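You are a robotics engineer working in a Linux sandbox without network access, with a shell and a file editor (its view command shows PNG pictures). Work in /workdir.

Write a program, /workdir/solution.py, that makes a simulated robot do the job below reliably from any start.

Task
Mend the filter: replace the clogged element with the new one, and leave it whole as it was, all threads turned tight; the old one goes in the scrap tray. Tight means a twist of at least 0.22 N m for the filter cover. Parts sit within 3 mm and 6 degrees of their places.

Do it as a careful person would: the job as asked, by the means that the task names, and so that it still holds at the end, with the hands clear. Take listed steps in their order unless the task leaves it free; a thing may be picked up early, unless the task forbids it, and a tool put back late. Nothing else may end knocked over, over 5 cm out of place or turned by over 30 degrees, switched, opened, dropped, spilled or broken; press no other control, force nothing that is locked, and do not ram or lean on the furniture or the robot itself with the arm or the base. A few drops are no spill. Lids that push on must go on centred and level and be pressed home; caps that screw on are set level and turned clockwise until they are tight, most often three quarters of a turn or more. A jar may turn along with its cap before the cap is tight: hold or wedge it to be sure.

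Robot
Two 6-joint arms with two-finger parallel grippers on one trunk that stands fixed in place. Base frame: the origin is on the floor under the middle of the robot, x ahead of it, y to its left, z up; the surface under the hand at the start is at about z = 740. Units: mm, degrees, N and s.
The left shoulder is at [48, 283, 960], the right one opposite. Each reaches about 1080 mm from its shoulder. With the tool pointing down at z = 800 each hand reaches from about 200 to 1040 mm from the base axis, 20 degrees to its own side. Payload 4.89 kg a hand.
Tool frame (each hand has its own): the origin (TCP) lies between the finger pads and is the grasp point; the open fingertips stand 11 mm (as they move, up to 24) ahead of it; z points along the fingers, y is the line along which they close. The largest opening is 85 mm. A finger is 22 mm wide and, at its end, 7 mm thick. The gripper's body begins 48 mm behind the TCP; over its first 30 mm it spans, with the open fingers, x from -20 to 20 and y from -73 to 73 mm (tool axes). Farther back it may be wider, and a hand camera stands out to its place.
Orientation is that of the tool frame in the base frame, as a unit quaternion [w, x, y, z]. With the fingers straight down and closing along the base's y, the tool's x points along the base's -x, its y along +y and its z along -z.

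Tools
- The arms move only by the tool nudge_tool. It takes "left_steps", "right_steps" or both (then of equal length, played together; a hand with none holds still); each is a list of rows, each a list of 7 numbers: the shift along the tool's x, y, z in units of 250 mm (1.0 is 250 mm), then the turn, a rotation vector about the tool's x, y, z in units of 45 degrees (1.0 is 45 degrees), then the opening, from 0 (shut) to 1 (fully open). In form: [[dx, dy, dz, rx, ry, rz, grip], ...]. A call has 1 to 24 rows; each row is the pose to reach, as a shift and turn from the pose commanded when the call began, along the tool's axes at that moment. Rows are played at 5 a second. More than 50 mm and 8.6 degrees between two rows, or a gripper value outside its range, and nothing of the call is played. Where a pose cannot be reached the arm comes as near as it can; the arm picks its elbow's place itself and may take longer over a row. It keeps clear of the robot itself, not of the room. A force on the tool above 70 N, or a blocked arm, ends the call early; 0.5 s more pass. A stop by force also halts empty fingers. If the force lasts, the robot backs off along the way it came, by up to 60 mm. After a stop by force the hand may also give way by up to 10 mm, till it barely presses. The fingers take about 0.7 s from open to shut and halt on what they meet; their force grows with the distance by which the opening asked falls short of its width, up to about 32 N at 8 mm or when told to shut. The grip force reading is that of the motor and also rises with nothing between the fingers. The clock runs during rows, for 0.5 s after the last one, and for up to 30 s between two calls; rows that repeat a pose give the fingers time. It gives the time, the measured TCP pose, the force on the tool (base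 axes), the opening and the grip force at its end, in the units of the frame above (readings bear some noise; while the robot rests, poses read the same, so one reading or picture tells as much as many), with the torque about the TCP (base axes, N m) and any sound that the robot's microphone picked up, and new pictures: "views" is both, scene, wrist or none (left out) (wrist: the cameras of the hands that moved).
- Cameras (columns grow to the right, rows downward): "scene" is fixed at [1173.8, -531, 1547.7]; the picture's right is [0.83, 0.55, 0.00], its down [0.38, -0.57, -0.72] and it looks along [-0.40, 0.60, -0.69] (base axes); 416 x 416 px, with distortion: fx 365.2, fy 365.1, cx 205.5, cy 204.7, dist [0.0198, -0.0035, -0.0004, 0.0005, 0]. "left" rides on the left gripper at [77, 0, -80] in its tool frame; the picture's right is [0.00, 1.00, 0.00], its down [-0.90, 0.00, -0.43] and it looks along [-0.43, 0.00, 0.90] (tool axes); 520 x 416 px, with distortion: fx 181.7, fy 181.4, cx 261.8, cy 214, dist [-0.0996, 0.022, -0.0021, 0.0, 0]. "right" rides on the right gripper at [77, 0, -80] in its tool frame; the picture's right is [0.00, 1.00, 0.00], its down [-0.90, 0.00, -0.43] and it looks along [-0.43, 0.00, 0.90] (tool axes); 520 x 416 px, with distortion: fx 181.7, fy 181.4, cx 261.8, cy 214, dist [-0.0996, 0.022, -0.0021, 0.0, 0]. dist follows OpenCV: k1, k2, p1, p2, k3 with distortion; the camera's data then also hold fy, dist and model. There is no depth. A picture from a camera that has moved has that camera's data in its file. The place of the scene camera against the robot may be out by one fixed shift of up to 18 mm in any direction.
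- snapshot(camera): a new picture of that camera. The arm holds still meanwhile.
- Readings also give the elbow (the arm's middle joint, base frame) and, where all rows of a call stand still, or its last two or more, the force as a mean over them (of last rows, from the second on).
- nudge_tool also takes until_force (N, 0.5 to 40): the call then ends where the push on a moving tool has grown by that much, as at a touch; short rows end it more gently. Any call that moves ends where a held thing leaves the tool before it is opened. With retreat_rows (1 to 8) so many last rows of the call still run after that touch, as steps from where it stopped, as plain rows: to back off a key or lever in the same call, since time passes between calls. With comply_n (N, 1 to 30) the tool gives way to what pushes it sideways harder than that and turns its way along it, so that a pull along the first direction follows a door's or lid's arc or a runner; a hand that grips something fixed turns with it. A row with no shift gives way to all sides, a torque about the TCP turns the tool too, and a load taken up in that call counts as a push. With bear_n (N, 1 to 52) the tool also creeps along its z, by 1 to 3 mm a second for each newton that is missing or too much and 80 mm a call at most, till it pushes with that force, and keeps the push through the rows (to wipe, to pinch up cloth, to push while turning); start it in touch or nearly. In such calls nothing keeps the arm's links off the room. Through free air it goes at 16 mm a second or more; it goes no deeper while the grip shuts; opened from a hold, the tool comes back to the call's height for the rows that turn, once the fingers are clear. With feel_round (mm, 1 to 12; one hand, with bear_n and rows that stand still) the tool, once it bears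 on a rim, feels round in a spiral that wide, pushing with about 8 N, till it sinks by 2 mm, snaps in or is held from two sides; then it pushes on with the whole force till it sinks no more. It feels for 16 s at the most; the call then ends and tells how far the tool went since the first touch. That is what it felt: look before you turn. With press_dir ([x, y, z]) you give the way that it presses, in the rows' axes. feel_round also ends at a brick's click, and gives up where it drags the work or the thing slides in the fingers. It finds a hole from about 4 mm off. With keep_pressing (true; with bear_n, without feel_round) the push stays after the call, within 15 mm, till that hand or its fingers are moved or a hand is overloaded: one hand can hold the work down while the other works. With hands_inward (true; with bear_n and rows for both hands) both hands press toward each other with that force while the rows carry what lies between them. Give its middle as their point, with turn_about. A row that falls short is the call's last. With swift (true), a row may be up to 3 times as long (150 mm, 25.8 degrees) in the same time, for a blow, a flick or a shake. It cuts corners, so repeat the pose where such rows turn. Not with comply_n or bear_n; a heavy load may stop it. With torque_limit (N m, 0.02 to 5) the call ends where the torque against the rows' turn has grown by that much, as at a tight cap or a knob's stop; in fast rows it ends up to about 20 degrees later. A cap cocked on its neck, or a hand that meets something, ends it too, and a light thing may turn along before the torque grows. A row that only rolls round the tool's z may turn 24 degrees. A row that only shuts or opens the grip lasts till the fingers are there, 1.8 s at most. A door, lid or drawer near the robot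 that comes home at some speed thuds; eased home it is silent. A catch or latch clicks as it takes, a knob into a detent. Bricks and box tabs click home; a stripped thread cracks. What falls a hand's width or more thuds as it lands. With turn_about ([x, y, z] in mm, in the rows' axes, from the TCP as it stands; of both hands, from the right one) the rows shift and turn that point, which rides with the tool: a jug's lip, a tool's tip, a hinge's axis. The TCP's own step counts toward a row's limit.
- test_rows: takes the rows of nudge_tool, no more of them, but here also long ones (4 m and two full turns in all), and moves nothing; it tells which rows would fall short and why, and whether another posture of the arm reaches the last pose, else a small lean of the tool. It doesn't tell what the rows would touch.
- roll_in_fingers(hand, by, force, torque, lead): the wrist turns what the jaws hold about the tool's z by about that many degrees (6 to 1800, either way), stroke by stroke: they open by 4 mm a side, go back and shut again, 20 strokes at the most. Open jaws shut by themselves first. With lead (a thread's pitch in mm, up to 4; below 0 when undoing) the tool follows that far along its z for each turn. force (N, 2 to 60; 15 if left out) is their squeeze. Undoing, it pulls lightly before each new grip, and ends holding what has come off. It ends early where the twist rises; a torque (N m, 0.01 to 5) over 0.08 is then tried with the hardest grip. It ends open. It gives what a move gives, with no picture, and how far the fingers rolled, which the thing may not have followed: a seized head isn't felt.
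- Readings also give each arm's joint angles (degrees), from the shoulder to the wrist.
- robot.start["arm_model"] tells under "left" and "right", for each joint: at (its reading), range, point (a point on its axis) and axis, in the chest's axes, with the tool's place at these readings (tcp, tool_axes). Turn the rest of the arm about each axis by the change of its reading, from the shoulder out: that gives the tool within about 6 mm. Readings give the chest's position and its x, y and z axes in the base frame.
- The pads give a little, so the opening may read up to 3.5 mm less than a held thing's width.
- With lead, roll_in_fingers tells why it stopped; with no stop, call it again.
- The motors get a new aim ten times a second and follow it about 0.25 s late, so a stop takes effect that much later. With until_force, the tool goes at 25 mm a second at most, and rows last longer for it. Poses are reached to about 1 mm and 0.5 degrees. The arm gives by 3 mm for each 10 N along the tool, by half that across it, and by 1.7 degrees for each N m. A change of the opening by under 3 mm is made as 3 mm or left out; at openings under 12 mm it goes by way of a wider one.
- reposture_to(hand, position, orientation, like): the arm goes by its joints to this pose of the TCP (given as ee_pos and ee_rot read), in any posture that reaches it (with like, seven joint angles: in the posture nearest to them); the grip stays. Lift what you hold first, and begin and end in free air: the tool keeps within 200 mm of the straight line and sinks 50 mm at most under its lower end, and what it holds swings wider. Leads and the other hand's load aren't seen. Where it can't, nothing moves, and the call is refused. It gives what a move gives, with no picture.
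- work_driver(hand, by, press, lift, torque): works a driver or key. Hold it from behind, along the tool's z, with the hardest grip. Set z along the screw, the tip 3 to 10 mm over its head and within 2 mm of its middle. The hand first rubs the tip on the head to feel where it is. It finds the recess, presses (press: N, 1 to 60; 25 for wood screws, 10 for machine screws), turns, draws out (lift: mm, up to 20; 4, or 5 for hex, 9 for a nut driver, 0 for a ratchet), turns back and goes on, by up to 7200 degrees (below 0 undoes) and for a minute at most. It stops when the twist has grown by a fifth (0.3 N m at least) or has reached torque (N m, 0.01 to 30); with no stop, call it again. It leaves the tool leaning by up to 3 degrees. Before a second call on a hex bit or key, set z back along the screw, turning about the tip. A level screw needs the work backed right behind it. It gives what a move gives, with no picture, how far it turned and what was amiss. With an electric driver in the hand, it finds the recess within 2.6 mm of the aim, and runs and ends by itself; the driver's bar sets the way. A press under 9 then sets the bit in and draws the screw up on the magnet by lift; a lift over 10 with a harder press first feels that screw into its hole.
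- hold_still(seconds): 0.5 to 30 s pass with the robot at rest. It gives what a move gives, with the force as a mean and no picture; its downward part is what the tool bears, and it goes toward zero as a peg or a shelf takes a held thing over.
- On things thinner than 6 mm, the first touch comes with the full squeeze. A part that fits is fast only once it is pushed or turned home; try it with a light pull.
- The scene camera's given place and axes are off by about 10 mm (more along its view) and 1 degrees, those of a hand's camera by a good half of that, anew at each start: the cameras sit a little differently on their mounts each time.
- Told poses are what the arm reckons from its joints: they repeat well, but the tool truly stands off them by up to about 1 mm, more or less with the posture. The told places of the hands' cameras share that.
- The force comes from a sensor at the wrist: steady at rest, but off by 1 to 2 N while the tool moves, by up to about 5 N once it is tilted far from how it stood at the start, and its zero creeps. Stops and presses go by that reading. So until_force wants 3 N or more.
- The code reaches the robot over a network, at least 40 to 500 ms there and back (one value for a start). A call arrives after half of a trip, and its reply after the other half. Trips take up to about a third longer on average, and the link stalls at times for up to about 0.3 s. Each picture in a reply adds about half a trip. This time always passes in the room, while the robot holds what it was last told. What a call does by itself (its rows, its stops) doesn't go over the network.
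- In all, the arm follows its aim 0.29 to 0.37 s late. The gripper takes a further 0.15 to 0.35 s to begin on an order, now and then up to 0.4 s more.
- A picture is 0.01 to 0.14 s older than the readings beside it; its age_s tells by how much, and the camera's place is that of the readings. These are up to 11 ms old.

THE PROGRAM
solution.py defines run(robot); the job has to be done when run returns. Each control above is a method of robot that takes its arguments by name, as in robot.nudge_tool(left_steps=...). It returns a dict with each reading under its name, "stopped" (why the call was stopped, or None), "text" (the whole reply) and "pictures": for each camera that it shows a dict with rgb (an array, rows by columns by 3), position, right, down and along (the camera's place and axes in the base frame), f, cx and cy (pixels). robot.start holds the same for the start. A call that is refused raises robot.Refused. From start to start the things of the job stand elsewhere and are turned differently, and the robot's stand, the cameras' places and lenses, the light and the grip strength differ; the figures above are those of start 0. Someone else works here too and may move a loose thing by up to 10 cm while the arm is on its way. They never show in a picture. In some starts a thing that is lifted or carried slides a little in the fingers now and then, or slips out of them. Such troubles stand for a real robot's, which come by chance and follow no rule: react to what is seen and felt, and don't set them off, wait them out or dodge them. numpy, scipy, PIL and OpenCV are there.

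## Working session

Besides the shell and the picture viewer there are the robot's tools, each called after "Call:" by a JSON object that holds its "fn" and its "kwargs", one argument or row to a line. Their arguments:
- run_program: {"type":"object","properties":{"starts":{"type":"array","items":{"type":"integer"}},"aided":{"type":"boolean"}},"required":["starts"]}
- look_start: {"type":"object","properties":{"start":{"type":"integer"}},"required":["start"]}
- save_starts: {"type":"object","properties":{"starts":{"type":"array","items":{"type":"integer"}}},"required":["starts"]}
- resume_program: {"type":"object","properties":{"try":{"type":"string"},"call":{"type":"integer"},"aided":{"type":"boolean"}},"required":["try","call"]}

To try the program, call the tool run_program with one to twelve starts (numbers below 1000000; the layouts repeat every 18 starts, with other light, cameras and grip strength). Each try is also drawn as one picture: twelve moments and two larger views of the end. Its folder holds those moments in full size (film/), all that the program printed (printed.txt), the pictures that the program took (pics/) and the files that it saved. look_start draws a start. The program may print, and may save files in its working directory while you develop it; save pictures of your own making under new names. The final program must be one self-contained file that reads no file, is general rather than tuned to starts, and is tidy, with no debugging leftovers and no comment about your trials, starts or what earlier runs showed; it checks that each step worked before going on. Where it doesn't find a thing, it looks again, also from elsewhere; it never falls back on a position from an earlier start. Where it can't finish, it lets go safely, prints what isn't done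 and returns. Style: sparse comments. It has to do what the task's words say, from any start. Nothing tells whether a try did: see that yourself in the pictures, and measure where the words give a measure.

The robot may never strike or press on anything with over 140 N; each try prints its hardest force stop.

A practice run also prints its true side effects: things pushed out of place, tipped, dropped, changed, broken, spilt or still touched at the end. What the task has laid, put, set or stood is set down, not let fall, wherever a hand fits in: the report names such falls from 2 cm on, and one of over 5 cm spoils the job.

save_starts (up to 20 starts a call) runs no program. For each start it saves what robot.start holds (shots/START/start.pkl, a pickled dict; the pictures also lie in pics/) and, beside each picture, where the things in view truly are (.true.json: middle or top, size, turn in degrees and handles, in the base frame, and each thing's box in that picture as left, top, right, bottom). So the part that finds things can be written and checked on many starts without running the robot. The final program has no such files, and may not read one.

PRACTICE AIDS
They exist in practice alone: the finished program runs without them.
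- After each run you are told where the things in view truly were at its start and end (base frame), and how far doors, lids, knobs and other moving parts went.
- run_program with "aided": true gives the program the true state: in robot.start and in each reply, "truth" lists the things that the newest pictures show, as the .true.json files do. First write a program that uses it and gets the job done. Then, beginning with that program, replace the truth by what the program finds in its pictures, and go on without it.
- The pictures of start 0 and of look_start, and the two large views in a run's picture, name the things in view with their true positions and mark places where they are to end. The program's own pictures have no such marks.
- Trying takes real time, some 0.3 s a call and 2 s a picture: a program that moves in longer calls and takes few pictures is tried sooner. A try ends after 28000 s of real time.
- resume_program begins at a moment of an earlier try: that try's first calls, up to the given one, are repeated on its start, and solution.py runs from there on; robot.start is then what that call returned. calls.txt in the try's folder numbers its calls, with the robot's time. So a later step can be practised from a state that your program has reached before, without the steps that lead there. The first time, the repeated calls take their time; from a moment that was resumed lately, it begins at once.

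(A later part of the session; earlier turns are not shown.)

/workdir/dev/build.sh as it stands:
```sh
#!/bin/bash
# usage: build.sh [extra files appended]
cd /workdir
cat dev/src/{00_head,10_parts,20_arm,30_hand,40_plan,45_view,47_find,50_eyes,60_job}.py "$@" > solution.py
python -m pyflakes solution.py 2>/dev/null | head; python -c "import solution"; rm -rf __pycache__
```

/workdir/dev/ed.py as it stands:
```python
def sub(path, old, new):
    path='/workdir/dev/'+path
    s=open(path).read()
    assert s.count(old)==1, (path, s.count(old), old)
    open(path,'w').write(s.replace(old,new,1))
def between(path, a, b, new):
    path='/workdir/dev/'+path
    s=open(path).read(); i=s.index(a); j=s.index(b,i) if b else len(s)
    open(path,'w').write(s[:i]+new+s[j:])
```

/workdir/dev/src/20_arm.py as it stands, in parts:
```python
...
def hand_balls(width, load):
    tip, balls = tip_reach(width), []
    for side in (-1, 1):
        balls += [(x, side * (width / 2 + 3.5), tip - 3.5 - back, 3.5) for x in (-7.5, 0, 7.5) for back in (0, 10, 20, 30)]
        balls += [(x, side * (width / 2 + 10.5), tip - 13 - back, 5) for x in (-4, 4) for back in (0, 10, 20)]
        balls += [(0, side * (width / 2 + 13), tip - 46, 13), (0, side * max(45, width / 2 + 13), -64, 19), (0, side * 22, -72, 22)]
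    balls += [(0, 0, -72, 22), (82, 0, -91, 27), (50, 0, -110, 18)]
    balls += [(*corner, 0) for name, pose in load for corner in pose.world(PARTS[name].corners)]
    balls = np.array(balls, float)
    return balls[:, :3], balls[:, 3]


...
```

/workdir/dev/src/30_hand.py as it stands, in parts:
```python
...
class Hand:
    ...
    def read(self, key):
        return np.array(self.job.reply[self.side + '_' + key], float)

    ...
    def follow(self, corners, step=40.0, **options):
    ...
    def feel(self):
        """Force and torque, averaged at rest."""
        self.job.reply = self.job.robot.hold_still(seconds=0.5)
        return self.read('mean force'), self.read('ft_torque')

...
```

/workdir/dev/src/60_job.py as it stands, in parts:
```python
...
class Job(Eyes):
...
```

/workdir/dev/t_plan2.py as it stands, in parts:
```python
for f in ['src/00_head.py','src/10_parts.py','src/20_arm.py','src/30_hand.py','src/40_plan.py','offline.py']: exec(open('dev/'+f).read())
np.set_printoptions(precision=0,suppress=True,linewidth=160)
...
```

```bash
cd /workdir; grep -B3 '!! Changed' runs/0[12]*/trace.txt | grep -v 'look #' | cut -c1-190 | tail -40; sed -n '/!!/,$p' runs/029_start16/trace.txt | grep -v 'look #\|spot .* none' | cut -c1-190 | head -70
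```

```text
--
runs/023_start1/trace.txt-  474     take new element right pick [916.3 -71.2 769.1  90.2  35. ] place [ 688.9 -112.9  803.4  -14.6  -55. ] tilt 0.0 cost 338
runs/023_start1/trace.txt-  478         confirm new element: new element: None true [917.0, -48.0, 760.0] t90 q 0.00 0.00
runs/023_start1/trace.txt:  478       !! Changed  [916.4 -71.1 818.4  90.   35.1]
--
runs/023_start1/trace.txt-  498     take new element right pick [916.1 -71.7 769.1  89.9  35. ] place [ 688.9 -112.9  803.4  -14.6  -55. ] tilt 0.0 cost 340
runs/023_start1/trace.txt-  502         confirm new element: new element: None true [917.0, -48.0, 760.0] t90 q 0.00 0.00
runs/023_start1/trace.txt:  502       !! Changed  [916.1 -71.9 818.1  90.1  35.1]
--
runs/023_start1/trace.txt-  523     take new element right pick [916.2 -71.7 769.1  90.2  35. ] place [655.1 151.7 803.4 -54.8 -55. ] tilt 0.0 cost 351
runs/023_start1/trace.txt-  527         confirm new element: new element: None true [917.0, -48.0, 760.0] t90 q 0.00 0.00
runs/023_start1/trace.txt:  527       !! Changed  [915.9 -72.2 818.3  90.2  34.9]
--
runs/023_start1/trace.txt-  549     take new element right pick [916.5 -71.4 769.1  89.6  35. ] place [655.1 151.7 803.4 -54.8 -55. ] tilt 0.0 cost 332
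runs/023_start1/trace.txt-  555         confirm new element: new element: None true [917.0, -48.0, 760.0] t90 q 0.00 0.00
runs/023_start1/trace.txt:  555       !! Changed  [917.3 -71.9 818.1  89.7  35.2]
--
runs/024_start11/trace.txt-  543   take cover left pick [696.5  62.6 796.4 -33.7   0. ] place [820.3  60.1 873.4 -16.2   0. ] tilt 0.0 cost 6
runs/024_start11/trace.txt-  554       confirm cover: cover: [721.8 116.4 777.1] t0 off [5.8 1.4 0.1] true t0 q 0.74 0.93
runs/024_start11/trace.txt:  554     !! Changed  [697.2  61.3 848.8 -33.5   0.4]
--
runs/024_start7/trace.txt-  376         confirm new element: new element: [896.   20.9 780.1] t0 off [ 0.  -1.1  0.1] true t0 q 0.82 0.82
runs/024_start7/trace.txt-  376       spot cover: [773.7 266.3 769.5] t90 h100 off [-4.3 78.3 -7.5] true t180 0.54 0.44
runs/024_start7/trace.txt:  376       !! Changed  [893.5  20.3 857.2  19.5   9.9]
--
runs/024_start7/trace.txt-  575     take cover left pick [779.  198.5 786.6  52.8 -60. ] place [783.5 202.7 774.1  45.   30. ] tilt 90 cost 241
runs/024_start7/trace.txt-  585         confirm cover: cover: [779.1 188.2 777. ] t180 off [1.1 0.2 0. ] true t180 q 0.91 0.88
runs/024_start7/trace.txt:  585       !! Changed  [779.2 199.2 847.7  52.8 -60. ]
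--
runs/027_start14/trace.txt-  545         confirm new element: new element: [917.8 213.3 759.5] t90 h-88 off [-0.2  1.3 -0.5] true t90 q 0.69 0.98
runs/027_start14/trace.txt-  545       spot cover: [836.6 262.9 769.5] t90 h110 off [-3.4 22.9 -7.5] true t0 0.39 0.29
runs/027_start14/trace.txt:  545       !! Changed  [918.6 205.4 817.4  91.3  10.1]
--
runs/027_start7/trace.txt-  879   take cover right pick [791.   89.3 796.4  26.2   0. ] place [820.4 -90.6 873.4  14.1   0. ] tilt 0.0 cost 2
runs/027_start7/trace.txt-  892       confirm cover: cover: [853.1 113.  777.1] t0 off [ 0.1 -1.   0.1] true t0 q 0.73 1.04
runs/027_start7/trace.txt:  892     !! Changed  [791.1  88.8 847.5  26.2  -0.4]
--
runs/029_start3/trace.txt-  411       confirm valve: valve: [870.5  60.7 851. ] t0 off [ 0.5  0.7 -0. ] true t0 q 0.98 0.41 rider 0.62
runs/029_start3/trace.txt-  411     spot tray: [ 859.2 -184.9  740. ] t0 off [ -0.8   5.1 -16. ] true t0 0.78 0.63
runs/029_start3/trace.txt:  411     !! Changed  [867.7  59.6 917.5  22.4   9.8]
  494   !! Dropped  [812.9  45.8 892.6 -17.4   0.3]
  494 recover 
  494   let_go 
  499 search ['valve', 'spring']
  499   spot valve: [744.2  62.6 754.6] t142 h-65 off [0.2 0.6 0.6] true t143 0.97 0.77
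  499   spot spring: [690.1  60.8 750.5] t90 h15 off [ 1.1 -0.2 -0.5] true t90 0.74 0.94
  499   examine valve
  510     spot valve: [744.6  62.7 754.6] t142 h-53 off [0.6 0.7 0.6] true t143 0.91 0.83
  510     spot valve: [744.6  62.6 753. ] t180 off [ 0.6  0.6 -1. ] true t143 0.97 0.84
  532     valve: [744.9  62.3 754.6] t142 h-156 off [0.9 0.3 0.6] true t143 | spring: [690.1  60.8 750.5] t90 h15 off [ 1.1 -0.2 -0.5] true t90
  532   examine spring
  548     spot spring: [689.7  61.7 750.5] t90 h14 off [ 0.7  0.7 -0.5] true t90 0.59 1.09
  548     spot spring: [689.9  60.6 750.5] t90 h25 off [ 0.9 -0.4 -0.5] true t90 0.72 1.12
  568     spring: [690.1  61.4 750.5] t90 h16 off [ 1.1  0.4 -0.5] true t90
  568 check 
  581     confirm new element: new element: [821.3  11.1 806.4] t0 off [1.3 1.1 0.4] true t0 q 0.42 0.11
  581 check 
  604     confirm tray: tray: [ 810.5 -239.3  740. ] t0 off [  0.5   0.7 -16. ] true t0 q 0.96 0.84
  604     confirm old element: old element: [ 808.9 -239.2  784.1] t0 off [-0.1 -0.2  0.1] true t0 q 0.46 0.80
  604 install valve
  604   bring_near valve
  604     roll_out valve
  672 examine valve
  679   spot valve: [744.   63.4 753. ] t180 off [ 0.   0.4 -1. ] true t142 0.90 0.84
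  679   spot valve: [744.3  64.  754.6] t142 h-165 off [0.3 1.  0.6] true t142 0.96 0.85
  702   valve: [744.8  63.4 754.6] t142 h-151 off [0.8 0.4 0.6] true t142 | spring: [690.1  61.4 750.5] t90 h16 off [ 1.1  0.4 -0.5] true t90
  702 install valve
  702   bring_near valve
  702     roll_out valve
  750 examine valve
  758   spot valve: [735.7  61.1 754.6] t142 h-25 off [1.7 0.1 1.6] true t180 1.00 0.84
  758   spot valve: [735.5  62.  754.6] t142 h-147 off [1.5 1.  1.6] true t180 1.00 0.85
  781   valve: [734.8  61.4 753. ] t180 off [0.8 0.4 0. ] true t180 | spring: [690.1  61.4 750.5] t90 h16 off [ 1.1  0.4 -0.5] true t90
  781 install valve
  781   bring_near valve
  781     take valve left pick [748.1  73.3 763.3  42.1 -60. ] place [730.8 180.4 773.4  90.   30. ] tilt 90 cost 487
  788         confirm valve: valve: [734.2  61.1 753. ] t180 off [0.2 0.1 0. ] true t180 q 1.00 0.81
  794       !! Bumped a finger met something on the way down to the valve [747.6  72.8 765.5  42.3 -60. ]
  794 recover a finger met something on the way down to the valve
  794   let_go 
  798 search ['valve']
  798   spot valve: [733.2  61.2 753. ] t180 off [-0.8  0.2  0. ] true t180 1.00 0.79
  798   examine valve
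  811     spot valve: [735.8  60.9 754.6] t142 h-39 off [ 1.8 -0.1  1.6] true t180 1.00 0.84
  811     spot valve: [735.1  62.3 754.6] t142 h-146 off [1.1 1.3 1.6] true t180 1.00 0.85
  835     valve: [734.6  61.3 753. ] t180 off [0.6 0.3 0. ] true t180 | spring: [690.1  61.4 750.5] t90 h16 off [ 1.1  0.4 -0.5] true t90
  835 check 
  849     confirm new element: new element: [821.1  11.1 806.2] t0 off [1.1 1.1 0.2] true t0 q 0.30 0.11
  849 check 
  872     confirm tray: tray: [ 810.7 -239.3  740. ] t0 off [  0.7   0.7 -16. ] true t0 q 0.96 0.83
  872     confirm old element: old element: [ 809.2 -239.2  784.1] t0 off [ 0.2 -0.2  0.1] true t0 q 0.48 0.80
  872 install valve
  872   bring_near valve
  872     take valve left pick [747.9  73.3 763.3  42.1 -60. ] place [730.8 180.4 773.4  90.   30. ] tilt 90 cost 522
  899         confirm valve: valve: [734.2  60.9 753. ] t180 off [ 0.2 -0.1  0. ] true t180 q 1.00 0.82
  905       !! Bumped a finger met something on the way down to the valve [747.6  73.  765.7  42.2 -59.8]
  905 recover a finger met something on the way down to the valve
  905   let_go 
  908 search ['valve']
  908   spot valve: [734.1  59.7 753. ] t180 off [ 0.1 -1.3  0. ] true t180 0.99 0.80
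  908   examine valve
  922     spot valve: [734.9  61.4 754.6] t142 h-32 off [0.9 0.4 1.6] true t180 0.99 0.83
  922     spot valve: [735.8  61.3 754.6] t142 h-141 off [1.8 0.3 1.6] true t180 1.00 0.85
  946     valve: [734.8  61.5 753. ] t180 off [0.8 0.5 0. ] true t180 | spring: [690.1  61.4 750.5] t90 h16 off [ 1.1  0.4 -0.5] true t90
  946 check 
  959     confirm new element: new element: [821.2  10.8 806. ] t0 off [1.2 0.8 0. ] true t0 q 0.30 0.10
  959 check 
  985     confirm tray: tray: [ 810.6 -239.4  740. ] t0 off [  0.6   0.6 -16. ] true t0 q 0.95 0.84
  985     confirm old element: old element: [ 809.  -239.2  784.1] t0 off [-0.  -0.2  0.1] true t0 q 0.46 0.80
  985 install valve
```

```bash
cd /workdir; grep -E ' (78[5-9]|79[0-5])\.[0-9] s' runs/029_start16/calls.txt; grep -E 'Bumped a finger' runs/029_start16/trace.txt runs/02[2-8]*/trace.txt | cut -c1-170; cat > dev/e8.py <<'EOF'


def run(robot):
    np.set_printoptions(precision=1, suppress=True, linewidth=200)
    job = Job(robot); hand = job.hands[0]; hand.opening = hand.width
    p = hand.pose; print(p, hand.width, hand.read('joint angles'))
    hand.follow([np.array([*p[:2], 778, *p[3:]])], 4.)
    rest = hand.feel()
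    for z in np.arange(776, 758, -1.5):
        hand.follow([np.array([747.9, 73.2, z, 42.1, -60])], 4.)
        f = hand.feel(); F, T = f[0] - rest[0], f[1] - rest[1]
        print(hand.pose, F, 'at', (np.cross(F, T) / max(F @ F, 1) * 1000) @ hand.axes, 'Ftool', F @ hand.axes)
        if abs(F[2]) > 25: break
    robot.snapshot(camera='left'); robot.snapshot(camera='scene')
EOF
dev/build.sh dev/e8.py
```

```text
370 787.0 s nudge_tool
371 788.1 s hold_still
372 788.2 s snapshot
373 789.4 s nudge_tool
374 790.4 s nudge_tool
375 791.3 s nudge_tool
376 794.2 s nudge_tool
377 795.4 s hold_still
runs/029_start16/trace.txt:  794       !! Bumped a finger met something on the way down to the valve [747.6  72.8 765.5  42.3 -60. ]
runs/029_start16/trace.txt:  905       !! Bumped a finger met something on the way down to the valve [747.6  73.  765.7  42.2 -59.8]
runs/029_start16/trace.txt: 1014       !! Bumped a finger met something on the way down to the valve [747.9  72.  765.8  42.1 -59.8]
runs/029_start16/trace.txt: 1123       !! Bumped a finger met something on the way down to the valve [747.5  73.1 765.5  42.1 -60. ]
runs/029_start16/trace.txt: 1229       !! Bumped a finger met something on the way down to the valve [746.9  72.5 765.   42.6 -60.2]
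runs/029_start16/trace.txt: 1874       !! Bumped a finger met something on the way down to the spring [ 697.6   73.1  793.7 -164.8   35. ]
runs/022_start16/trace.txt:  460       !! Bumped a finger met something on the way down to the valve [831.  120.5 769.7  45.8 -29.9]
runs/023_start1/trace.txt:  377       !! Bumped a finger met something on the way down to the new element [864.5 -39.  776.  158.8 -29.4]
runs/027_start14/trace.txt:  660       !! Bumped a finger met something on the way down to the new element [967.7 232.8 775.5 134.9 -54.8]
```

Call:
{"fn": "resume_program", "kwargs": {
  "try": "029_start16",
  "call": 375,
  "aided": true
}}

```text
start 16: the program ran to its end; ended at 820 s after 28 calls; force stops 0; side effects: rf housing is still touched; picture: runs/034_start16/film.png
truly, at the start (base frame, mm): new element middle [918.0, 178.0, 780.0], turned -8.0 degrees; filter cover middle [820.0, 10.0, 848.0], turned 90.0 degrees; scrap tray top [810.0, -240.0, 744.0], turned 92.0 degrees; scrap tray middle [810.0, -240.0, 756.0], turned 92.0 degrees; leaflet middle [528.0, -80.0, 873.0], turned 91.0 degrees; wipes carton middle [480.0, 480.0, 795.0], turned 84.0 degrees
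truly, at the end (base frame, mm): new element middle [820.0, 10.0, 806.0], turned -20.0 degrees; bypass valve middle [734.0, 61.0, 753.0], turned 32.0 degrees; hold-down spring middle [689.0, 61.0, 751.0], turned 104.0 degrees; filter cover middle [700.0, 11.0, 777.0], turned 87.0 degrees; clogged element middle [809.0, -239.0, 784.0], turned 88.0 degrees; scrap tray top [810.0, -240.0, 744.0], turned 92.0 degrees; leaflet middle [528.0, -80.0, 873.0], turned 91.0 degrees; scrap tray middle [810.0, -240.0, 756.0], turned 92.0 degrees
[748.8  72.8 801.2  42.3 -60.2] 42.8 [ 4.8 74.5  0.  26.7 51.2 50.5 28.2]
[747.2  73.  775.4  42.3 -59.7] [-0.1  0.1 -0.2] at [ -6.7   9.5 -16. ] Ftool [-0.2  0.1  0.1]
[747.9  73.5 774.4  41.8 -60.3] [-0.   0.  -0.2] at [-1.   3.6 -2.9] Ftool [-0.1  0.   0.1]
[748.2  73.5 773.2  42.4 -60.2] [ 0.2 -0.4 -0.1] at [-6.9 -2.7 -7.7] Ftool [-0.  -0.4  0.1]
[747.4  72.9 771.8  41.8 -59.6] [ 0.   0.3 -0.1] at [  6.4  -4.9 -14.8] Ftool [-0.2  0.2 -0.1]
[748.2  73.5 769.7  42.3 -60.1] [-0.1 -0.   0.2] at [ 1.5 -2.  -8.3] Ftool [0.2 0.1 0. ]
[747.8  73.  768.8  42.3 -60.1] [0.  0.1 0.1] at [ 2.5 -2.8  0.6] Ftool [ 0.1  0.  -0.1]
[748.5  73.5 766.9  41.8 -60.1] [ 0.2 -0.   0.1] at [ 2.6 -2.6  3.2] Ftool [ 0.  -0.2 -0.2]
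[747.2  72.7 765.9  42.3 -59.6] [ 0.3 -0.1  0.2] at [-2.4  0.9 -2.3] Ftool [ 0.1 -0.2 -0.2]
[747.6  72.9 765.5  41.8 -60.3] [-1.7 -1.1  5.1] at [  2.4 -30.2   6.3] Ftool [ 5.4  0.3 -0.7]
[747.6  72.7 765.2  42.  -60.1] [-4.3 -1.5 12. ] at [  6.  -26.6  13.9] Ftool [12.6  1.6 -2.3]
[748.2  72.5 765.1  42.1 -60.2] [-9.  -2.1 22.7] at [  7.3 -25.9  14.4] Ftool [23.7  4.3 -4.3]
[748.3  72.7 764.6  41.9 -60.6] [-10.3  -2.8  36.6] at [  6.2 -26.2  12.4] Ftool [36.7  4.1 -9.7]
```

```bash
cd /workdir/dev; python - <<'EOF'
from ed import *
sub('src/20_arm.py', """        balls += [(x, side * (width / 2 + 10.5),""", """        balls += [(x, side * (width / 2 + y), tip - back, 0) for x in (-11, 11) for y in (0, 7) for back in (0, 12)]
        balls += [(x, side * (width / 2 + 10.5),""")
EOF
cat t_plan2.py | head -40; ./build.sh dev/trace.py
```

```text
for f in ['src/00_head.py','src/10_parts.py','src/20_arm.py','src/30_hand.py','src/40_plan.py','offline.py']: exec(open('dev/'+f).read())
np.set_printoptions(precision=0,suppress=True,linewidth=160)
class J: pass
for i in range(18):
    st=pickle.load(open(f'shots/{i}/start.pkl','rb')); T=truth(i); room=true_room(T)
    job=J(); job.robot=J(); job.robot.start=st; job.room=room; H=[Hand(job,s) for s in SIDES]
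    del room.parts['cover']; room.parts['old element']=room.seat('old element')
    t=time.time()
    g=Goals([[*placed(room.tray,[a,b,0])[:2],2*np.hypot(a,b)] for a in (-30,-15,0,15,30) for b in (-12,0,12)],TABLE+4,lift=40)
    m=plan_move(room,'old element',room.parts['old element'],g,H,seated=True)
    out=f'{i} scrap '+(f'{m.hand.side} {m.pick} {m.place} c{m.cost:.0f}' if m else 'None')
    # where can a lying part be stood up?
    F=room.filter
    spots=np.array([[F[0]+dx,F[1]+dy,0] for dx in range(-150,101,50) for dy in range(-400,401,100)],float)
    spots=spots[room.gap(np.column_stack([spots[:,:2],np.full(len(spots),750)]))>70]
    print(out,'%.1fs'%(time.time()-t),len(spots))
    if i in (0,3,7,17):
      for name in ['cover','spring']:
        t=time.time(); o=''
        for sp in spots[::2]:
            n=0
            for hd in range(0,360,45):
                pose=Pose(at(sp,TABLE+PARTS[name].height(90)),direction(hd))
                n+=plan_move(room,name,pose,Goals(spots[::3]),H) is not None
            o+=f'{sp[:2]-F[:2]}:{n} '
        print('   ',name,o,'%.1fs'%(time.time()-t))
```

Call:
{"fn": "run_program", "kwargs": {
  "starts": [0,1,2,3,4,5,6,7,8,9,10,11],
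  "aided": true
}}

```text
start 0: the program ran to its end; ended at 828 s after 434 calls; force stops 0; side effects: none; picture: runs/035_start0/film.png
truly, at the start (base frame, mm): new element middle [900.0, 211.0, 780.0], turned 64.0 degrees; filter cover middle [870.0, 60.0, 848.0], turned 90.0 degrees; scrap tray top [860.0, -190.0, 744.0], turned 92.0 degrees; leaflet middle [639.0, 26.0, 873.0], turned 87.0 degrees; wipes carton middle [530.0, 530.0, 795.0], turned 84.0 degrees
truly, at the end (base frame, mm): filter cover middle [870.0, 60.0, 848.0], turned 83.0 degrees; clogged element middle [859.0, -185.0, 784.0], turned 90.0 degrees; scrap tray top [860.0, -190.0, 744.0], turned 92.0 degrees; wipes carton middle [530.0, 530.0, 795.0], turned 84.0 degrees
pics 52 cpu 35 [' Changed  [809.5 272.7 848.  -16.1   0.1]']

start 1: the program ran to its end; ended at 703 s after 388 calls; force stops 0; side effects: none; picture: runs/035_start1/film.png
truly, at the start (base frame, mm): new element middle [697.0, 156.0, 780.0], turned 52.0 degrees; filter cover middle [770.0, 10.0, 848.0], turned 90.0 degrees; scrap tray top [760.0, -240.0, 744.0], turned 92.0 degrees; leaflet middle [496.0, -91.0, 873.0], turned 98.0 degrees; scrap tray middle [760.0, -240.0, 756.0], turned 92.0 degrees; wipes carton middle [430.0, 480.0, 795.0], turned 84.0 degrees
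truly, at the end (base frame, mm): new element middle [770.0, 10.0, 806.0], turned 41.0 degrees; filter cover middle [770.0, 10.0, 848.0], turned 99.0 degrees; clogged element middle [760.0, -235.0, 784.0], turned 88.0 degrees; scrap tray top [760.0, -240.0, 744.0], turned 92.0 degrees; wipes carton middle [430.0, 480.0, 795.0], turned 84.0 degrees
pics 48 cpu 34 [' Changed  [697.  155.3 858.1  33.4   0.1]']

start 2: the program ran to its end; ended at 784 s after 383 calls; force stops 0; side effects: none; picture: runs/035_start2/film.png
truly, at the start (base frame, mm): new element middle [842.0, 217.0, 780.0], turned 123.0 degrees; filter cover middle [820.0, 60.0, 848.0], turned 90.0 degrees; scrap tray top [810.0, -190.0, 744.0], turned 92.0 degrees; leaflet middle [599.0, -70.0, 873.0], turned 95.0 degrees; wipes carton middle [480.0, 530.0, 795.0], turned 84.0 degrees
truly, at the end (base frame, mm): filter cover middle [820.0, 60.0, 848.0], turned 3.0 degrees; clogged element middle [811.0, -191.0, 784.0], turned 90.0 degrees; scrap tray top [810.0, -190.0, 744.0], turned 92.0 degrees; wipes carton middle [480.0, 530.0, 795.0], turned 84.0 degrees
pics 42 cpu 27 []

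start 3: the program ran to its end; ended at 933 s after 407 calls; force stops 0; side effects: none; picture: runs/035_start3/film.png
truly, at the start (base frame, mm): new element middle [1000.0, 140.0, 780.0], turned -19.0 degrees; filter cover middle [870.0, 60.0, 848.0], turned 90.0 degrees; scrap tray top [860.0, -190.0, 744.0], turned 92.0 degrees; leaflet middle [622.0, 156.0, 873.0], turned 104.0 degrees; wipes carton middle [530.0, 530.0, 795.0], turned 84.0 degrees; scrap tray middle [860.0, -190.0, 756.0], turned 92.0 degrees
truly, at the end (base frame, mm): filter cover middle [870.0, 60.0, 848.0], turned 7.0 degrees; clogged element middle [856.0, -190.0, 784.0], turned 74.0 degrees; scrap tray top [860.0, -190.0, 744.0], turned 92.0 degrees; wipes carton middle [530.0, 530.0, 795.0], turned 84.0 degrees
pics 45 cpu 30 []

start 4: the program ran to its end; ended at 911 s after 409 calls; force stops 0; side effects: none; picture: runs/035_start4/film.png
truly, at the start (base frame, mm): new element middle [933.0, 159.0, 780.0], turned 162.0 degrees; filter cover middle [770.0, 60.0, 848.0], turned 90.0 degrees; scrap tray top [760.0, -190.0, 744.0], turned 92.0 degrees; leaflet middle [532.0, 41.0, 873.0], turned 85.0 degrees; scrap tray middle [760.0, -190.0, 756.0], turned 92.0 degrees; wipes carton middle [430.0, 530.0, 795.0], turned 84.0 degrees
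truly, at the end (base frame, mm): filter cover middle [770.0, 60.0, 848.0], turned 97.0 degrees; clogged element middle [760.0, -189.0, 784.0], turned 88.0 degrees; scrap tray top [760.0, -190.0, 744.0], turned 92.0 degrees
pics 47 cpu 30 []

start 5: the program ran to its end; ended at 772 s after 382 calls; force stops 0; side effects: none; picture: runs/035_start5/film.png
truly, at the start (base frame, mm): new element middle [720.0, 142.0, 780.0], turned -91.0 degrees; filter cover middle [820.0, 60.0, 848.0], turned 90.0 degrees; scrap tray top [810.0, -190.0, 744.0], turned 92.0 degrees; leaflet middle [539.0, -16.0, 873.0], turned 98.0 degrees; wipes carton middle [480.0, 530.0, 795.0], turned 84.0 degrees; scrap tray middle [810.0, -190.0, 756.0], turned 92.0 degrees
truly, at the end (base frame, mm): filter cover middle [820.0, 60.0, 848.0], turned 7.0 degrees; clogged element middle [805.0, -191.0, 784.0], turned 88.0 degrees; scrap tray top [810.0, -190.0, 744.0], turned 92.0 degrees
pics 42 cpu 28 []

start 6: the program ran to its end; ended at 753 s after 380 calls; force stops 0; side effects: none; picture: runs/035_start6/film.png
truly, at the start (base frame, mm): new element middle [666.0, 224.0, 780.0], turned -142.0 degrees; filter cover middle [770.0, 60.0, 848.0], turned 90.0 degrees; scrap tray top [760.0, -190.0, 744.0], turned 92.0 degrees; leaflet middle [477.0, 13.0, 873.0], turned 91.0 degrees; wipes carton middle [430.0, 530.0, 795.0], turned 84.0 degrees; scrap tray middle [760.0, -190.0, 756.0], turned 92.0 degrees
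truly, at the end (base frame, mm): filter cover middle [770.0, 60.0, 848.0], turned 100.0 degrees; clogged element middle [760.0, -190.0, 784.0], turned 88.0 degrees; scrap tray top [760.0, -190.0, 744.0], turned 92.0 degrees; wipes carton middle [430.0, 530.0, 795.0], turned 84.0 degrees
pics 44 cpu 30 [' Changed  [649.4  58.8 847.5 -19.9   0.2]', ' Changed  [660.5   1.1 846.9 -24.4  -0.2]']

start 7: the program ran to its end; ended at 874 s after 402 calls; force stops 0; side effects: none; picture: runs/035_start7/film.png
truly, at the start (base frame, mm): new element middle [896.0, 22.0, 780.0], turned -92.0 degrees; filter cover middle [820.0, -90.0, 848.0], turned 90.0 degrees; scrap tray top [810.0, -340.0, 744.0], turned 92.0 degrees; leaflet middle [551.0, -158.0, 873.0], turned 81.0 degrees; wipes carton middle [480.0, 380.0, 795.0], turned 84.0 degrees; scrap tray middle [810.0, -340.0, 756.0], turned 92.0 degrees
truly, at the end (base frame, mm): new element middle [819.0, -90.0, 806.0], turned -81.0 degrees; filter cover middle [820.0, -90.0, 848.0], turned 6.0 degrees; clogged element middle [807.0, -340.0, 784.0], turned 86.0 degrees; scrap tray top [810.0, -340.0, 744.0], turned 92.0 degrees; wipes carton middle [480.0, 380.0, 795.0], turned 84.0 degrees; leaflet middle [551.0, -158.0, 873.0], turned 81.0 degrees
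pics 45 cpu 36 []

start 8: the program ran to its end; ended at 714 s after 384 calls; force stops 0; side effects: none; picture: runs/035_start8/film.png
truly, at the start (base frame, mm): new element middle [768.0, 177.0, 780.0], turned -173.0 degrees; filter cover middle [770.0, 60.0, 848.0], turned 90.0 degrees; scrap tray top [760.0, -190.0, 744.0], turned 92.0 degrees; leaflet middle [489.0, 46.0, 873.0], turned 87.0 degrees; wipes carton middle [430.0, 530.0, 795.0], turned 84.0 degrees; scrap tray middle [760.0, -190.0, 756.0], turned 92.0 degrees
truly, at the end (base frame, mm): filter cover middle [770.0, 60.0, 848.0], turned 6.0 degrees; clogged element middle [760.0, -186.0, 784.0], turned 89.0 degrees; scrap tray top [760.0, -190.0, 744.0], turned 92.0 degrees; wipes carton middle [430.0, 530.0, 795.0], turned 84.0 degrees
pics 42 cpu 30 []

start 9: the program ran to its end; ended at 914 s after 416 calls; force stops 0; side effects: none; picture: runs/035_start9/film.png
truly, at the start (base frame, mm): new element middle [804.0, 163.0, 780.0], turned 162.0 degrees; filter cover middle [820.0, -40.0, 848.0], turned 90.0 degrees; scrap tray top [810.0, -290.0, 744.0], turned 92.0 degrees; leaflet middle [567.0, -87.0, 873.0], turned 80.0 degrees; wipes carton middle [480.0, 430.0, 795.0], turned 84.0 degrees; scrap tray middle [810.0, -290.0, 756.0], turned 92.0 degrees
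truly, at the end (base frame, mm): new element middle [820.0, -40.0, 806.0], turned 146.0 degrees; bypass valve middle [820.0, -40.0, 851.0], turned 74.0 degrees; hold-down spring middle [819.0, -40.0, 867.0], turned 75.0 degrees; filter cover middle [820.0, -40.0, 848.0], turned -14.0 degrees; clogged element middle [810.0, -290.0, 784.0], turned 88.0 degrees; scrap tray top [810.0, -290.0, 744.0], turned 92.0 degrees; wipes carton middle [480.0, 430.0, 795.0], turned 84.0 degrees
pics 45 cpu 35 []

start 10: the program ran to its end; ended at 793 s after 420 calls; force stops 0; side effects: none; picture: runs/035_start10/film.png
truly, at the start (base frame, mm): new element middle [998.0, 264.0, 780.0], turned 110.0 degrees; filter cover middle [820.0, 60.0, 848.0], turned 90.0 degrees; scrap tray top [810.0, -190.0, 744.0], turned 92.0 degrees; leaflet middle [582.0, 72.0, 873.0], turned 101.0 degrees; scrap tray middle [810.0, -190.0, 756.0], turned 92.0 degrees; wipes carton middle [480.0, 530.0, 795.0], turned 84.0 degrees
truly, at the end (base frame, mm): filter cover middle [820.0, 60.0, 848.0], turned 103.0 degrees; clogged element middle [806.0, -191.0, 784.0], turned 89.0 degrees; scrap tray top [810.0, -190.0, 744.0], turned 92.0 degrees; wipes carton middle [480.0, 530.0, 795.0], turned 84.0 degrees
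pics 45 cpu 28 []

start 11: the program ran to its end; ended at 749 s after 375 calls; force stops 0; side effects: none; picture: runs/035_start11/film.png
truly, at the start (base frame, mm): new element middle [833.0, 176.0, 780.0], turned 69.0 degrees; filter cover middle [820.0, 60.0, 848.0], turned 90.0 degrees; scrap tray top [810.0, -190.0, 744.0], turned 92.0 degrees; leaflet middle [538.0, 114.0, 873.0], turned 84.0 degrees; wipes carton middle [480.0, 530.0, 795.0], turned 84.0 degrees
truly, at the end (base frame, mm): filter cover middle [820.0, 60.0, 848.0], turned 95.0 degrees; clogged element middle [805.0, -190.0, 784.0], turned 89.0 degrees; scrap tray top [810.0, -190.0, 744.0], turned 92.0 degrees; wipes carton middle [480.0, 530.0, 795.0], turned 84.0 degrees
pics 42 cpu 29 []
```

```bash
cd /workdir; for r in runs/035_*; do echo -n "$r: "; grep -h 'twist' $r/trace.txt | awk '{printf "%s ", $NF}'; grep -h 'leaflet .* true' $r/trace.txt | tail -1 | cut -c8-75; done; grep -B3 -A12 '!! Changed' runs/035_start{0,1,6}/trace.txt | grep -v 'look #' | cut -d/ -f3 | cut -c10-190
```

```text
runs/035_start0: 0.38  leaflet [729.5  15.2 740. ] 85 true [735.4  20.9 873. ]87.0 tray: [
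runs/035_start1: 0.38  leaflet [589.4 -73.7 740. ] 99 true [591.6 -77.6 873. ]98.0 tray: [
runs/035_start10: 0.38  leaflet [676.2  91.2 740. ] 101 true [676.7  90.4 873. ]101.0 tray:
runs/035_start11: 0.41  leaflet [635.7 105.7 740. ] 85 true [634.  103.9 873. ]84.0 tray: [
runs/035_start2: 0.37  leaflet [693.9 -58.6 740. ] 95 true [695.1 -61.6 873. ]95.0 tray: [
runs/035_start3: 0.41  leaflet [717.3 177.1 740. ] 103 true [715.6 179.3 873. ]104.0 tray:
runs/035_start4: 0.39  leaflet [628.6  32.  740. ] 86 true [628.1  32.6 873. ]85.0 tray: [
runs/035_start5: 0.37  leaflet [636.   -6.2 740. ] 98 true [634.6  -2.6 873. ]98.0 tray: [
runs/035_start6: 0.37  leaflet [572.5  14.7 740. ] 90 true [573.5  14.7 873. ]91.0 tray: [
runs/035_start7: 0.38  leaflet [ 647.5 -174.4  740. ] 82 true [ 646.3 -173.1  873. ]81.0 t
runs/035_start8: 0.38  leaflet [584.5  39.2 740. ] 87 true [585.4  40.9 873. ]87.0 tray: [
runs/035_start9: 0.83  leaflet [ 660.9 -102.7  740. ] 80 true [ 662.  -103.8  873. ]80.0 t
-  523   take cover left pick [809.7 272.2 796.4 -16.1   0. ] place [869.4  61.3 873.4 -15.2   0. ] tilt 0.0 cost 2
-  537       confirm cover: cover: None true [715.0, 275.0, 777.0] t0 q 0.00 0.00
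:  537     !! Changed  [809.5 272.7 848.  -16.1   0.1]
-  538 search ['cover']
-  538   spot cover: [713.8 274.9 777.1] t0 off [-1.2 -0.1  0.1] true t0 0.95 0.74
-  538   examine cover
-  550     spot cover: [713.3 275.8 777.1] t0 off [-1.7  0.8  0.1] true t0 0.93 0.82
-  550     spot cover: [712.6 275.7 777.1] t0 off [-2.4  0.7  0.1] true t0 0.94 0.87
-  583     cover: [713.8 276.2 777.1] t0 off [-1.2  1.2  0.1] true t0

-  348       confirm new element: new element: [697.2 155.8 780.1] t0 off [ 0.2 -0.2  0.1] true t0 q 0.83 0.80
-  348     spot cover: [647.1 -56.  769.5] t90 h105 off [  3.1 -12.   -7.5] true t0 0.96 0.52
:  348     !! Changed  [697.  155.3 858.1  33.4   0.1]
-  348 examine cover
-  363   spot cover: [645.6 -44.2 777.1] t0 off [ 1.6 -0.2  0.1] true t0 0.84 0.93
-  363   spot cover: [644.9 -43.9 777.1] t0 off [0.9 0.1 0.1] true t0 0.89 0.87
-  380   cover: [644.7 -45.3 777.1] t0 off [ 0.7 -1.3  0.1] true t0
-  380 install new element
-  380   take new element right pick [697.2 155.8 820.8  33.1   0. ] place [770.1   9.4 846.8  21.9   0. ] tilt 0.0 cost 2

-  530   take cover left pick [649.5  59.3 796.4 -20.3   0. ] place [769.2  59.5 873.4 -17.2   0. ] tilt 0.0 cost 1
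-  542       confirm cover: cover: [660.4   1.1 777.1] t0 off [-4.6 12.1  0.1] true t0 q 0.23 0.78
:  542     !! Changed  [649.4  58.8 847.5 -19.9   0.2]
-  542 install cover
-  542   take cover left pick [660.4   1.1 796.4 -24.4   0. ] place [769.2  59.5 873.4 -17.2   0. ] tilt 0.0 cost 1
-  547       confirm cover: cover: [663.7 -12.1 777.1] t0 off [-1.3 -1.1  0.1] true t0 q 0.67 0.94
:  547     !! Changed  [660.5   1.1 846.9 -24.4  -0.2]
-  547 install cover
-  547   take cover left pick [663.7 -12.1 796.4 -25.2   0. ] place [769.2  59.5 873.4 -17.2   0. ] tilt 0.0 cost 34
-  550       confirm cover: cover: [663.8 -11.9 777.1] t0 off [-1.2 -0.9  0.1] true t0 q 0.73 0.97
-  562       note_grip cover: held [ 0.2 -0.5 19.7] pitch -0.0 w 59.6 true [-0.9  0.1 19.8] t0
-  577   insert  left pick [663.7 -12.1 796.4 -25.2   0. ] place [769.2  59.5 873.4 -17.2   0. ] tilt 0.0 cost 34
-  578       check_grip : held [ 0.2 -0.5 19.7] pitch -0.0 w 59.6 true [ 0.1  0.6 19.9] t0
-  601       sink : True at [770.2  59.6 876.3 -17.2  -0.1] f [-0.   0.5  0.2]
-  603   screw_on 
-  614       grip_cover : w 59.6 force [2.5 0.9 1.6] at [769.9  59.5 870.9 102.8   0.1]
```

Call:
{"fn": "run_program", "kwargs": {
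  "starts": [12,13,14,15,16,17],
  "aided": true
}}

```text
start 12: the program ran to its end; ended at 821 s after 438 calls; force stops 0; side effects: none; picture: runs/036_start12/film.png
truly, at the start (base frame, mm): new element middle [736.0, 169.0, 780.0], turned -80.0 degrees; filter cover middle [770.0, 10.0, 848.0], turned 90.0 degrees; scrap tray top [760.0, -240.0, 744.0], turned 92.0 degrees; leaflet middle [504.0, 68.0, 873.0], turned 80.0 degrees; scrap tray middle [760.0, -240.0, 756.0], turned 92.0 degrees
truly, at the end (base frame, mm): filter cover middle [770.0, 10.0, 848.0], turned 113.0 degrees; clogged element middle [757.0, -240.0, 784.0], turned 87.0 degrees; scrap tray top [760.0, -240.0, 744.0], turned 92.0 degrees
pics 56 cpu 40 [' Changed  [770.9   8.8 907.    6.7  -0.2]', ' Changed  [889.3  94.6 854.3 -23.9  10.2]']

start 13: the program ran to its end; ended at 879 s after 442 calls; force stops 0; side effects: none; picture: runs/036_start13/film.png
truly, at the start (base frame, mm): new element middle [904.0, 234.0, 780.0], turned -88.0 degrees; filter cover middle [870.0, 60.0, 848.0], turned 90.0 degrees; scrap tray top [860.0, -190.0, 744.0], turned 92.0 degrees; wipes carton middle [530.0, 530.0, 795.0], turned 84.0 degrees; leaflet middle [602.0, 60.0, 873.0], turned 89.0 degrees
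truly, at the end (base frame, mm): filter cover middle [870.0, 60.0, 848.0], turned 3.0 degrees; clogged element middle [860.0, -189.0, 784.0], turned 90.0 degrees; scrap tray top [860.0, -190.0, 744.0], turned 92.0 degrees; wipes carton middle [530.0, 530.0, 795.0], turned 84.0 degrees
pics 51 cpu 33 [' Bumped the left hand met something [870.   61.4 912.4 -15.3']

start 14: the program ran to its end; ended at 834 s after 402 calls; force stops 0; side effects: none; picture: runs/036_start14/film.png
truly, at the start (base frame, mm): new element middle [934.0, 174.0, 780.0], turned 160.0 degrees; filter cover middle [870.0, 60.0, 848.0], turned 90.0 degrees; scrap tray top [860.0, -190.0, 744.0], turned 92.0 degrees; wipes carton middle [530.0, 530.0, 795.0], turned 84.0 degrees; leaflet middle [612.0, 113.0, 873.0], turned 74.0 degrees; scrap tray middle [860.0, -190.0, 756.0], turned 92.0 degrees
truly, at the end (base frame, mm): filter cover middle [870.0, 60.0, 848.0], turned 14.0 degrees; clogged element middle [860.0, -189.0, 784.0], turned 74.0 degrees; scrap tray top [860.0, -190.0, 744.0], turned 92.0 degrees; wipes carton middle [530.0, 530.0, 795.0], turned 84.0 degrees
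pics 48 cpu 32 [' Changed  [931.  301.1 817.8 -13.8   0.1]']

start 15: the program ran to its end; ended at 707 s after 383 calls; force stops 0; side effects: none; picture: runs/036_start15/film.png
truly, at the start (base frame, mm): new element middle [906.0, -54.0, 780.0], turned 119.0 degrees; filter cover middle [770.0, -40.0, 848.0], turned 90.0 degrees; scrap tray top [760.0, -290.0, 744.0], turned 92.0 degrees; leaflet middle [502.0, -91.0, 873.0], turned 103.0 degrees; wipes carton middle [430.0, 430.0, 795.0], turned 84.0 degrees
truly, at the end (base frame, mm): new element middle [770.0, -40.0, 806.0], turned 118.0 degrees; filter cover middle [770.0, -40.0, 848.0], turned 93.0 degrees; clogged element middle [759.0, -290.0, 784.0], turned 89.0 degrees; scrap tray top [760.0, -290.0, 744.0], turned 92.0 degrees
pics 45 cpu 32 []

start 16: the program ran to its end; ended at 980 s after 536 calls; force stops 0; side effects: none; picture: runs/036_start16/film.png
truly, at the start (base frame, mm): new element middle [918.0, 178.0, 780.0], turned -8.0 degrees; filter cover middle [820.0, 10.0, 848.0], turned 90.0 degrees; scrap tray top [810.0, -240.0, 744.0], turned 92.0 degrees; scrap tray middle [810.0, -240.0, 756.0], turned 92.0 degrees; leaflet middle [528.0, -80.0, 873.0], turned 91.0 degrees; wipes carton middle [480.0, 480.0, 795.0], turned 84.0 degrees
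truly, at the end (base frame, mm): filter cover middle [820.0, 10.0, 848.0], turned 68.0 degrees; clogged element middle [805.0, -239.0, 784.0], turned 87.0 degrees; scrap tray top [810.0, -240.0, 744.0], turned 92.0 degrees
pics 55 cpu 39 [' Changed  [701.7  11.2 847.5 -22.3  -0.2]', ' Bumped the cover does not go in [818.9   9.9 878.8 -19.3   ']

start 17: the program ran to its end; ended at 742 s after 381 calls; force stops 0; side effects: none; picture: runs/036_start17/film.png
truly, at the start (base frame, mm): new element middle [812.0, 352.0, 780.0], turned -100.0 degrees; filter cover middle [870.0, 110.0, 848.0], turned 90.0 degrees; scrap tray top [860.0, -140.0, 744.0], turned 92.0 degrees; wipes carton middle [530.0, 580.0, 795.0], turned 84.0 degrees; leaflet middle [641.0, 170.0, 873.0], turned 89.0 degrees; scrap tray middle [860.0, -140.0, 756.0], turned 92.0 degrees
truly, at the end (base frame, mm): filter cover middle [870.0, 110.0, 848.0], turned 8.0 degrees; clogged element middle [857.0, -140.0, 784.0], turned 90.0 degrees; scrap tray top [860.0, -140.0, 744.0], turned 92.0 degrees; wipes carton middle [530.0, 580.0, 795.0], turned 84.0 degrees
pics 42 cpu 26 []
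```

```bash
cd /workdir; for r in 12 13 14 16; do echo "== $r"; grep -B6 -A14 '!!' runs/036_start$r/trace.txt | grep -v 'look #' | cut -c1-190; done; tail -22 runs/035_start9/trace.txt | cut -c1-160
```

```text
== 12
  283     confirm valve: valve: [650.3 -50.4 753. ] t0 off [ 0.3 -1.4  0. ] true t0 q 0.96 0.38 rider 0.44
  283 scrap old element
  283   take old element right pick [770.4   9.6 846.7   6.9   0. ] place [ 761.9 -238.8  824.8    3.8    0. ] tilt 0.0 cost 68
  306       confirm old element: old element: [769.2  10.3 806. ] t0 off [-0.8  0.3 -0. ] true t0 q 0.52 0.11
  306     spot cover: [868.6 163.3 769.5] t90 h52 off [ 8.6  4.3 -7.5] true t0 0.56 0.31
  306     !! Changed  [770.9   8.8 907.    6.7  -0.2]
  306 examine cover
  323   spot cover: [861.1 159.  777.1] t0 off [1.1 0.  0.1] true t0 0.83 0.87
  323   spot cover: [860.3 158.5 777.1] t0 off [ 0.3 -0.5  0.1] true t0 0.83 0.91
  340   cover: [887.9  94.2 777.4] t13 h-24 off [-9.1  4.2  0.4] true t0
  340 scrap old element
  340   take old element right pick [769.2  10.3 846.7   7.    0. ] place [ 761.9 -238.8  824.8    3.8    0. ] tilt 0.0 cost 68
  359       confirm old element: old element: [769.4  10.3 806. ] t0 off [-0.6  0.3 -0. ] true t0 q 0.46 0.11
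--
  553     confirm valve: valve: [769.8   9.6 851.2] t0 off [-0.2 -0.4  0.2] true t0 q 0.98 0.39 rider 0.48
  553 install cover
  553   bring_near cover
  553     take cover left pick [889.7  93.4 795.2 -24.   10. ] place [798.3 189.8 794.8  -7.3  23. ] tilt 0.0 cost 146
  568         confirm cover: cover: [902.3  88.4 777.4] t13 h-21 off [ 5.3 -1.6  0.4] true t0 q 0.84 1.07
  568       !! Changed  [889.3  94.6 854.3 -23.9  10.2]
  568 install cover
  568   bring_near cover
  568     take cover left pick [904.2  87.7 795.2 -20.8  10. ] place [798.3 159.9 794.8  -9.6  23. ] tilt 0.0 cost 178
  571         confirm cover: cover: [902.8  87.6 777.4] t13 h-21 off [ 5.8 -2.4  0.4] true t0 q 0.86 1.00
  580         note_grip cover: held [ 4.7 -0.6 17. ] pitch -22.9 w 58.8 true [11.  -0.1 16.3] t0
  581     set_down  left pick [904.2  87.7 795.2 -20.8  10. ] place [798.3 159.9 794.8  -9.6  23. ] tilt 0.0 cost 178
  595 examine cover
  602   spot cover: [815.5 159.7 777.1] t0 off [ 0.5 -0.3  0.1] true t0 0.83 0.92
  602   spot cover: [814.7 159.1 777.1] t0 off [-0.3 -0.9  0.1] true t0 0.82 0.87
== 13
  395 install new element
  395   take new element left pick [902.9 234.3 820.8  -3.5   0. ] place [869.9  59.9 846.8 -15.3   0. ] tilt 0.0 cost 2
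  418       confirm new element: new element: [903.8 234.6 780.1] t0 off [-0.2  0.6  0.1] true t0 q 0.84 0.80
  427       note_grip new element: held [-0.1 -0.3 40.7] pitch -0.1 w 39.3 true [-0.3 -0.1 40.8] t0
  440   !! Bumped the left hand met something [870.   61.4 912.4 -15.3   0.2]
  440 recover the left hand met something
  440   put_aside 
  441     set_down  left pick [902.9 234.3 820.8  -3.5   0. ] place [899.7 210.2 820.8  -5.1   0.1] tilt 0 cost 2
  457 examine new element
  468   spot new element: [899.6 212.1 780.1] t0 off [-0.4  0.1  0.1] true t0 0.75 0.70
  468   spot new element: [900.1 211.2 780.1] t0 off [ 0.1 -0.8  0.1] true t0 0.78 0.69
  486   new element: [899.1 212.3 780.1] t0 off [-0.9  0.3  0.1] true t0
  486 check 
== 14
  508     confirm new element: new element: [870.5  61.  806. ] t0 off [0.5 1.  0. ] true t0 q 0.75 0.15
  508 install valve
  508   take valve left pick [930.4 300.2 773.1 -14.1   0. ] place [870.5  60.7 871.1 -15.2   0. ] tilt 0.0 cost 2
  523       confirm valve: valve: [930.2 299.8 753. ] t0 off [ 0.2 -0.2  0. ] true t0 q 0.98 0.39 rider 0.46
  523     spot cover: [890.9 196.4 769.5] t90 h116 off [ 4.9 -9.6 -7.5] true t0 0.88 0.90
  523     !! Changed  [931.  301.1 817.8 -13.8   0.1]
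  523 examine cover
  538   spot cover: [886.9 207.2 777.1] t0 off [0.9 1.2 0.1] true t0 0.89 0.87
  538   spot cover: [886.  205.7 777.1] t0 off [-0.  -0.3  0.1] true t0 0.87 0.88
  557   cover: [886.4 206.6 777.1] t0 off [0.4 0.6 0.1] true t0
  557 install valve
  557   take valve left pick [930.2 299.8 773.1  15.9   0. ] place [870.5  60.7 871.1  14.8   0. ] tilt 0.0 cost 7
  566       confirm valve: valve: [930.2 300.3 753. ] t0 off [0.2 0.3 0. ] true t0 q 0.98 0.38 rider 0.47
== 16
  506     confirm valve: valve: [820.7  11.2 852.5] t0 off [0.7 0.2 1.5] true t0 q 0.97 0.39 rider 0.46
  506 install cover
  506   take cover left pick [701.9  11.1 796.4 -22.3   0. ] place [820.8  10.8 873.4 -19.3   0. ] tilt 0.0 cost 1
  518       confirm cover: cover: [718.2 -44.2 777.1] t0 off [ 6.2 -3.2  0.1] true t0 q 0.79 0.80
  518     !! Changed  [701.7  11.2 847.5 -22.3  -0.2]
  518 install cover
  518   take cover left pick [718.2 -44.2 796.4 -10.6   0. ] place [820.8  10.8 873.4 -19.3   0. ] tilt 0.0 cost 4
  523       confirm cover: cover: [716.7 -42.5 777.1] t0 off [ 4.7 -1.5  0.1] true t0 q 0.82 0.96
  535       note_grip cover: held [ 0.   0.3 18.9] pitch -0.2 w 59.1 true [ 4.8 -0.1 19. ] t0
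  544   insert  left pick [718.2 -44.2 796.4 -10.6   0. ] place [820.8  10.8 873.4 -19.3   0. ] tilt 0.0 cost 4
  545       check_grip : held [ 0.   0.3 18.9] pitch -0.2 w 59.1 true [ 4.8 -0.3 19.7] t0
  560       sink : False at [821.1  10.9 877.9 -19.6   0.2] f [ 0.6 -0.   2.5]
  573       sink : False at [819.3  11.7 878.4 -19.1  -0. ] f [ 0.8 -0.2  2.1]
  584       sink : False at [821.3  10.4 877.9 -19.1   0.1] f [0.7 0.2 2.5]
  595       sink : False at [820.6  11.7 877.9 -19.6   0.2] f [1.2 0.2 1.1]
  606       sink : False at [820.6   9.4 878.3 -19.6  -0.1] f [ 0.8 -0.   1.4]
  616       sink : False at [819.3  10.9 877.8 -19.6  -0.1] f [ 0.5 -0.   1.8]
  627       sink : False at [822.4   9.5 878.  -19.1   0. ] f [ 0.1 -0.1  1.8]
  639       sink : False at [820.3  13.1 877.6 -19.6   0.2] f [ 0.9 -0.4  2.4]
  650       sink : False at [821.3   9.1 878.1 -19.2   0.3] f [ 0.7 -0.2  2.2]
  663       sink : False at [822.2  11.6 878.  -19.2  -0.2] f [-0.1 -0.1  2.4]
  674       sink : False at [820.    8.7 878.  -19.5   0.3] f [-0.1 -1.2  2.1]
  675     !! Bumped the cover does not go in [818.9   9.9 878.8 -19.3   0.2]
  675 recover the cover does not go in
  675   put_aside 
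  680     set_down  left pick [718.2 -44.2 796.4 -10.6   0. ] place [700.6  10.5 796.  -22.4   0.2] tilt 0 cost 4
  701 examine cover
  713   spot cover: [698.6  14.1 777.1] t0 off [2.6 2.1 0.1] true t0 0.83 0.87
  713   spot cover: [698.3  13.1 777.1] t0 off [2.3 1.1 0.1] true t0 0.78 0.87
  733   cover: [697.3  12.7 777.1] t0 off [1.3 0.7 0.1] true t0
  733 check 
  825       grip_cover : w 58.8 force [-0.2 -0.2 -0.1] at [820.  -39.6 870.3 152.9  -0.4]
  833       turn_cover : 255 False f [ 0.4  0.5 -0.4] T 0.02
  847       grip_cover : w 58.0 force [ 0.3  0.3 -0.1] at [820.8 -40.5 870.4 137.9  -0. ]
  850       turn_cover : 46 True f [-0.2  0.1  0.1] T -0.24
  850     pull_tight 
  851         turn_cover : 1 False f [0.4 0.  0. ] T 0.29
  853         turn_cover : 2 False f [ 0.3  0.1 -0.2] T 0.31
  856         turn_cover : 3 False f [ 0.6 -0.2 -0.7] T 0.33
  859         turn_cover : 2 False f [ 0.2  0.5 -0.4] T 0.40
  861         turn_cover : 2 False f [ 0.2  0.  -0.2] T 0.40
  864         turn_cover : 2 False f [ 0.1  0.3 -0.4] T 0.39
  866         turn_cover : 2 False f [0.2 0.2 0.1] T 0.85
  868       True twist 0.83
  871 check 
  875   look #41 right [820.5 -40.1 915.4  17.7   0.1]
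  882   look #42 right [ 820.1  -39.7  915.4 -102.6    0.2]
  882     confirm cover: cover: [819.6 -39.9 847.5] t0 off [-0.4  0.1 -0.5] true t0 q 0.70 0.90
  882 check 
  896   look #43 right [ 809.6 -290.4  854.3 -120.5   -0.1]
  903   look #44 right [ 810.  -289.9  853.9   -0.1   -0.1]
  903     confirm tray: tray: [ 809.9 -289.7  740. ] t0 off [ -0.1   0.3 -16. ] true t0 q 0.95 0.87
  903     confirm old element: old element: [ 809.3 -289.9  784.1] t0 off [-0.7  0.1  0.1] true t0 q 0.44 0.81
```

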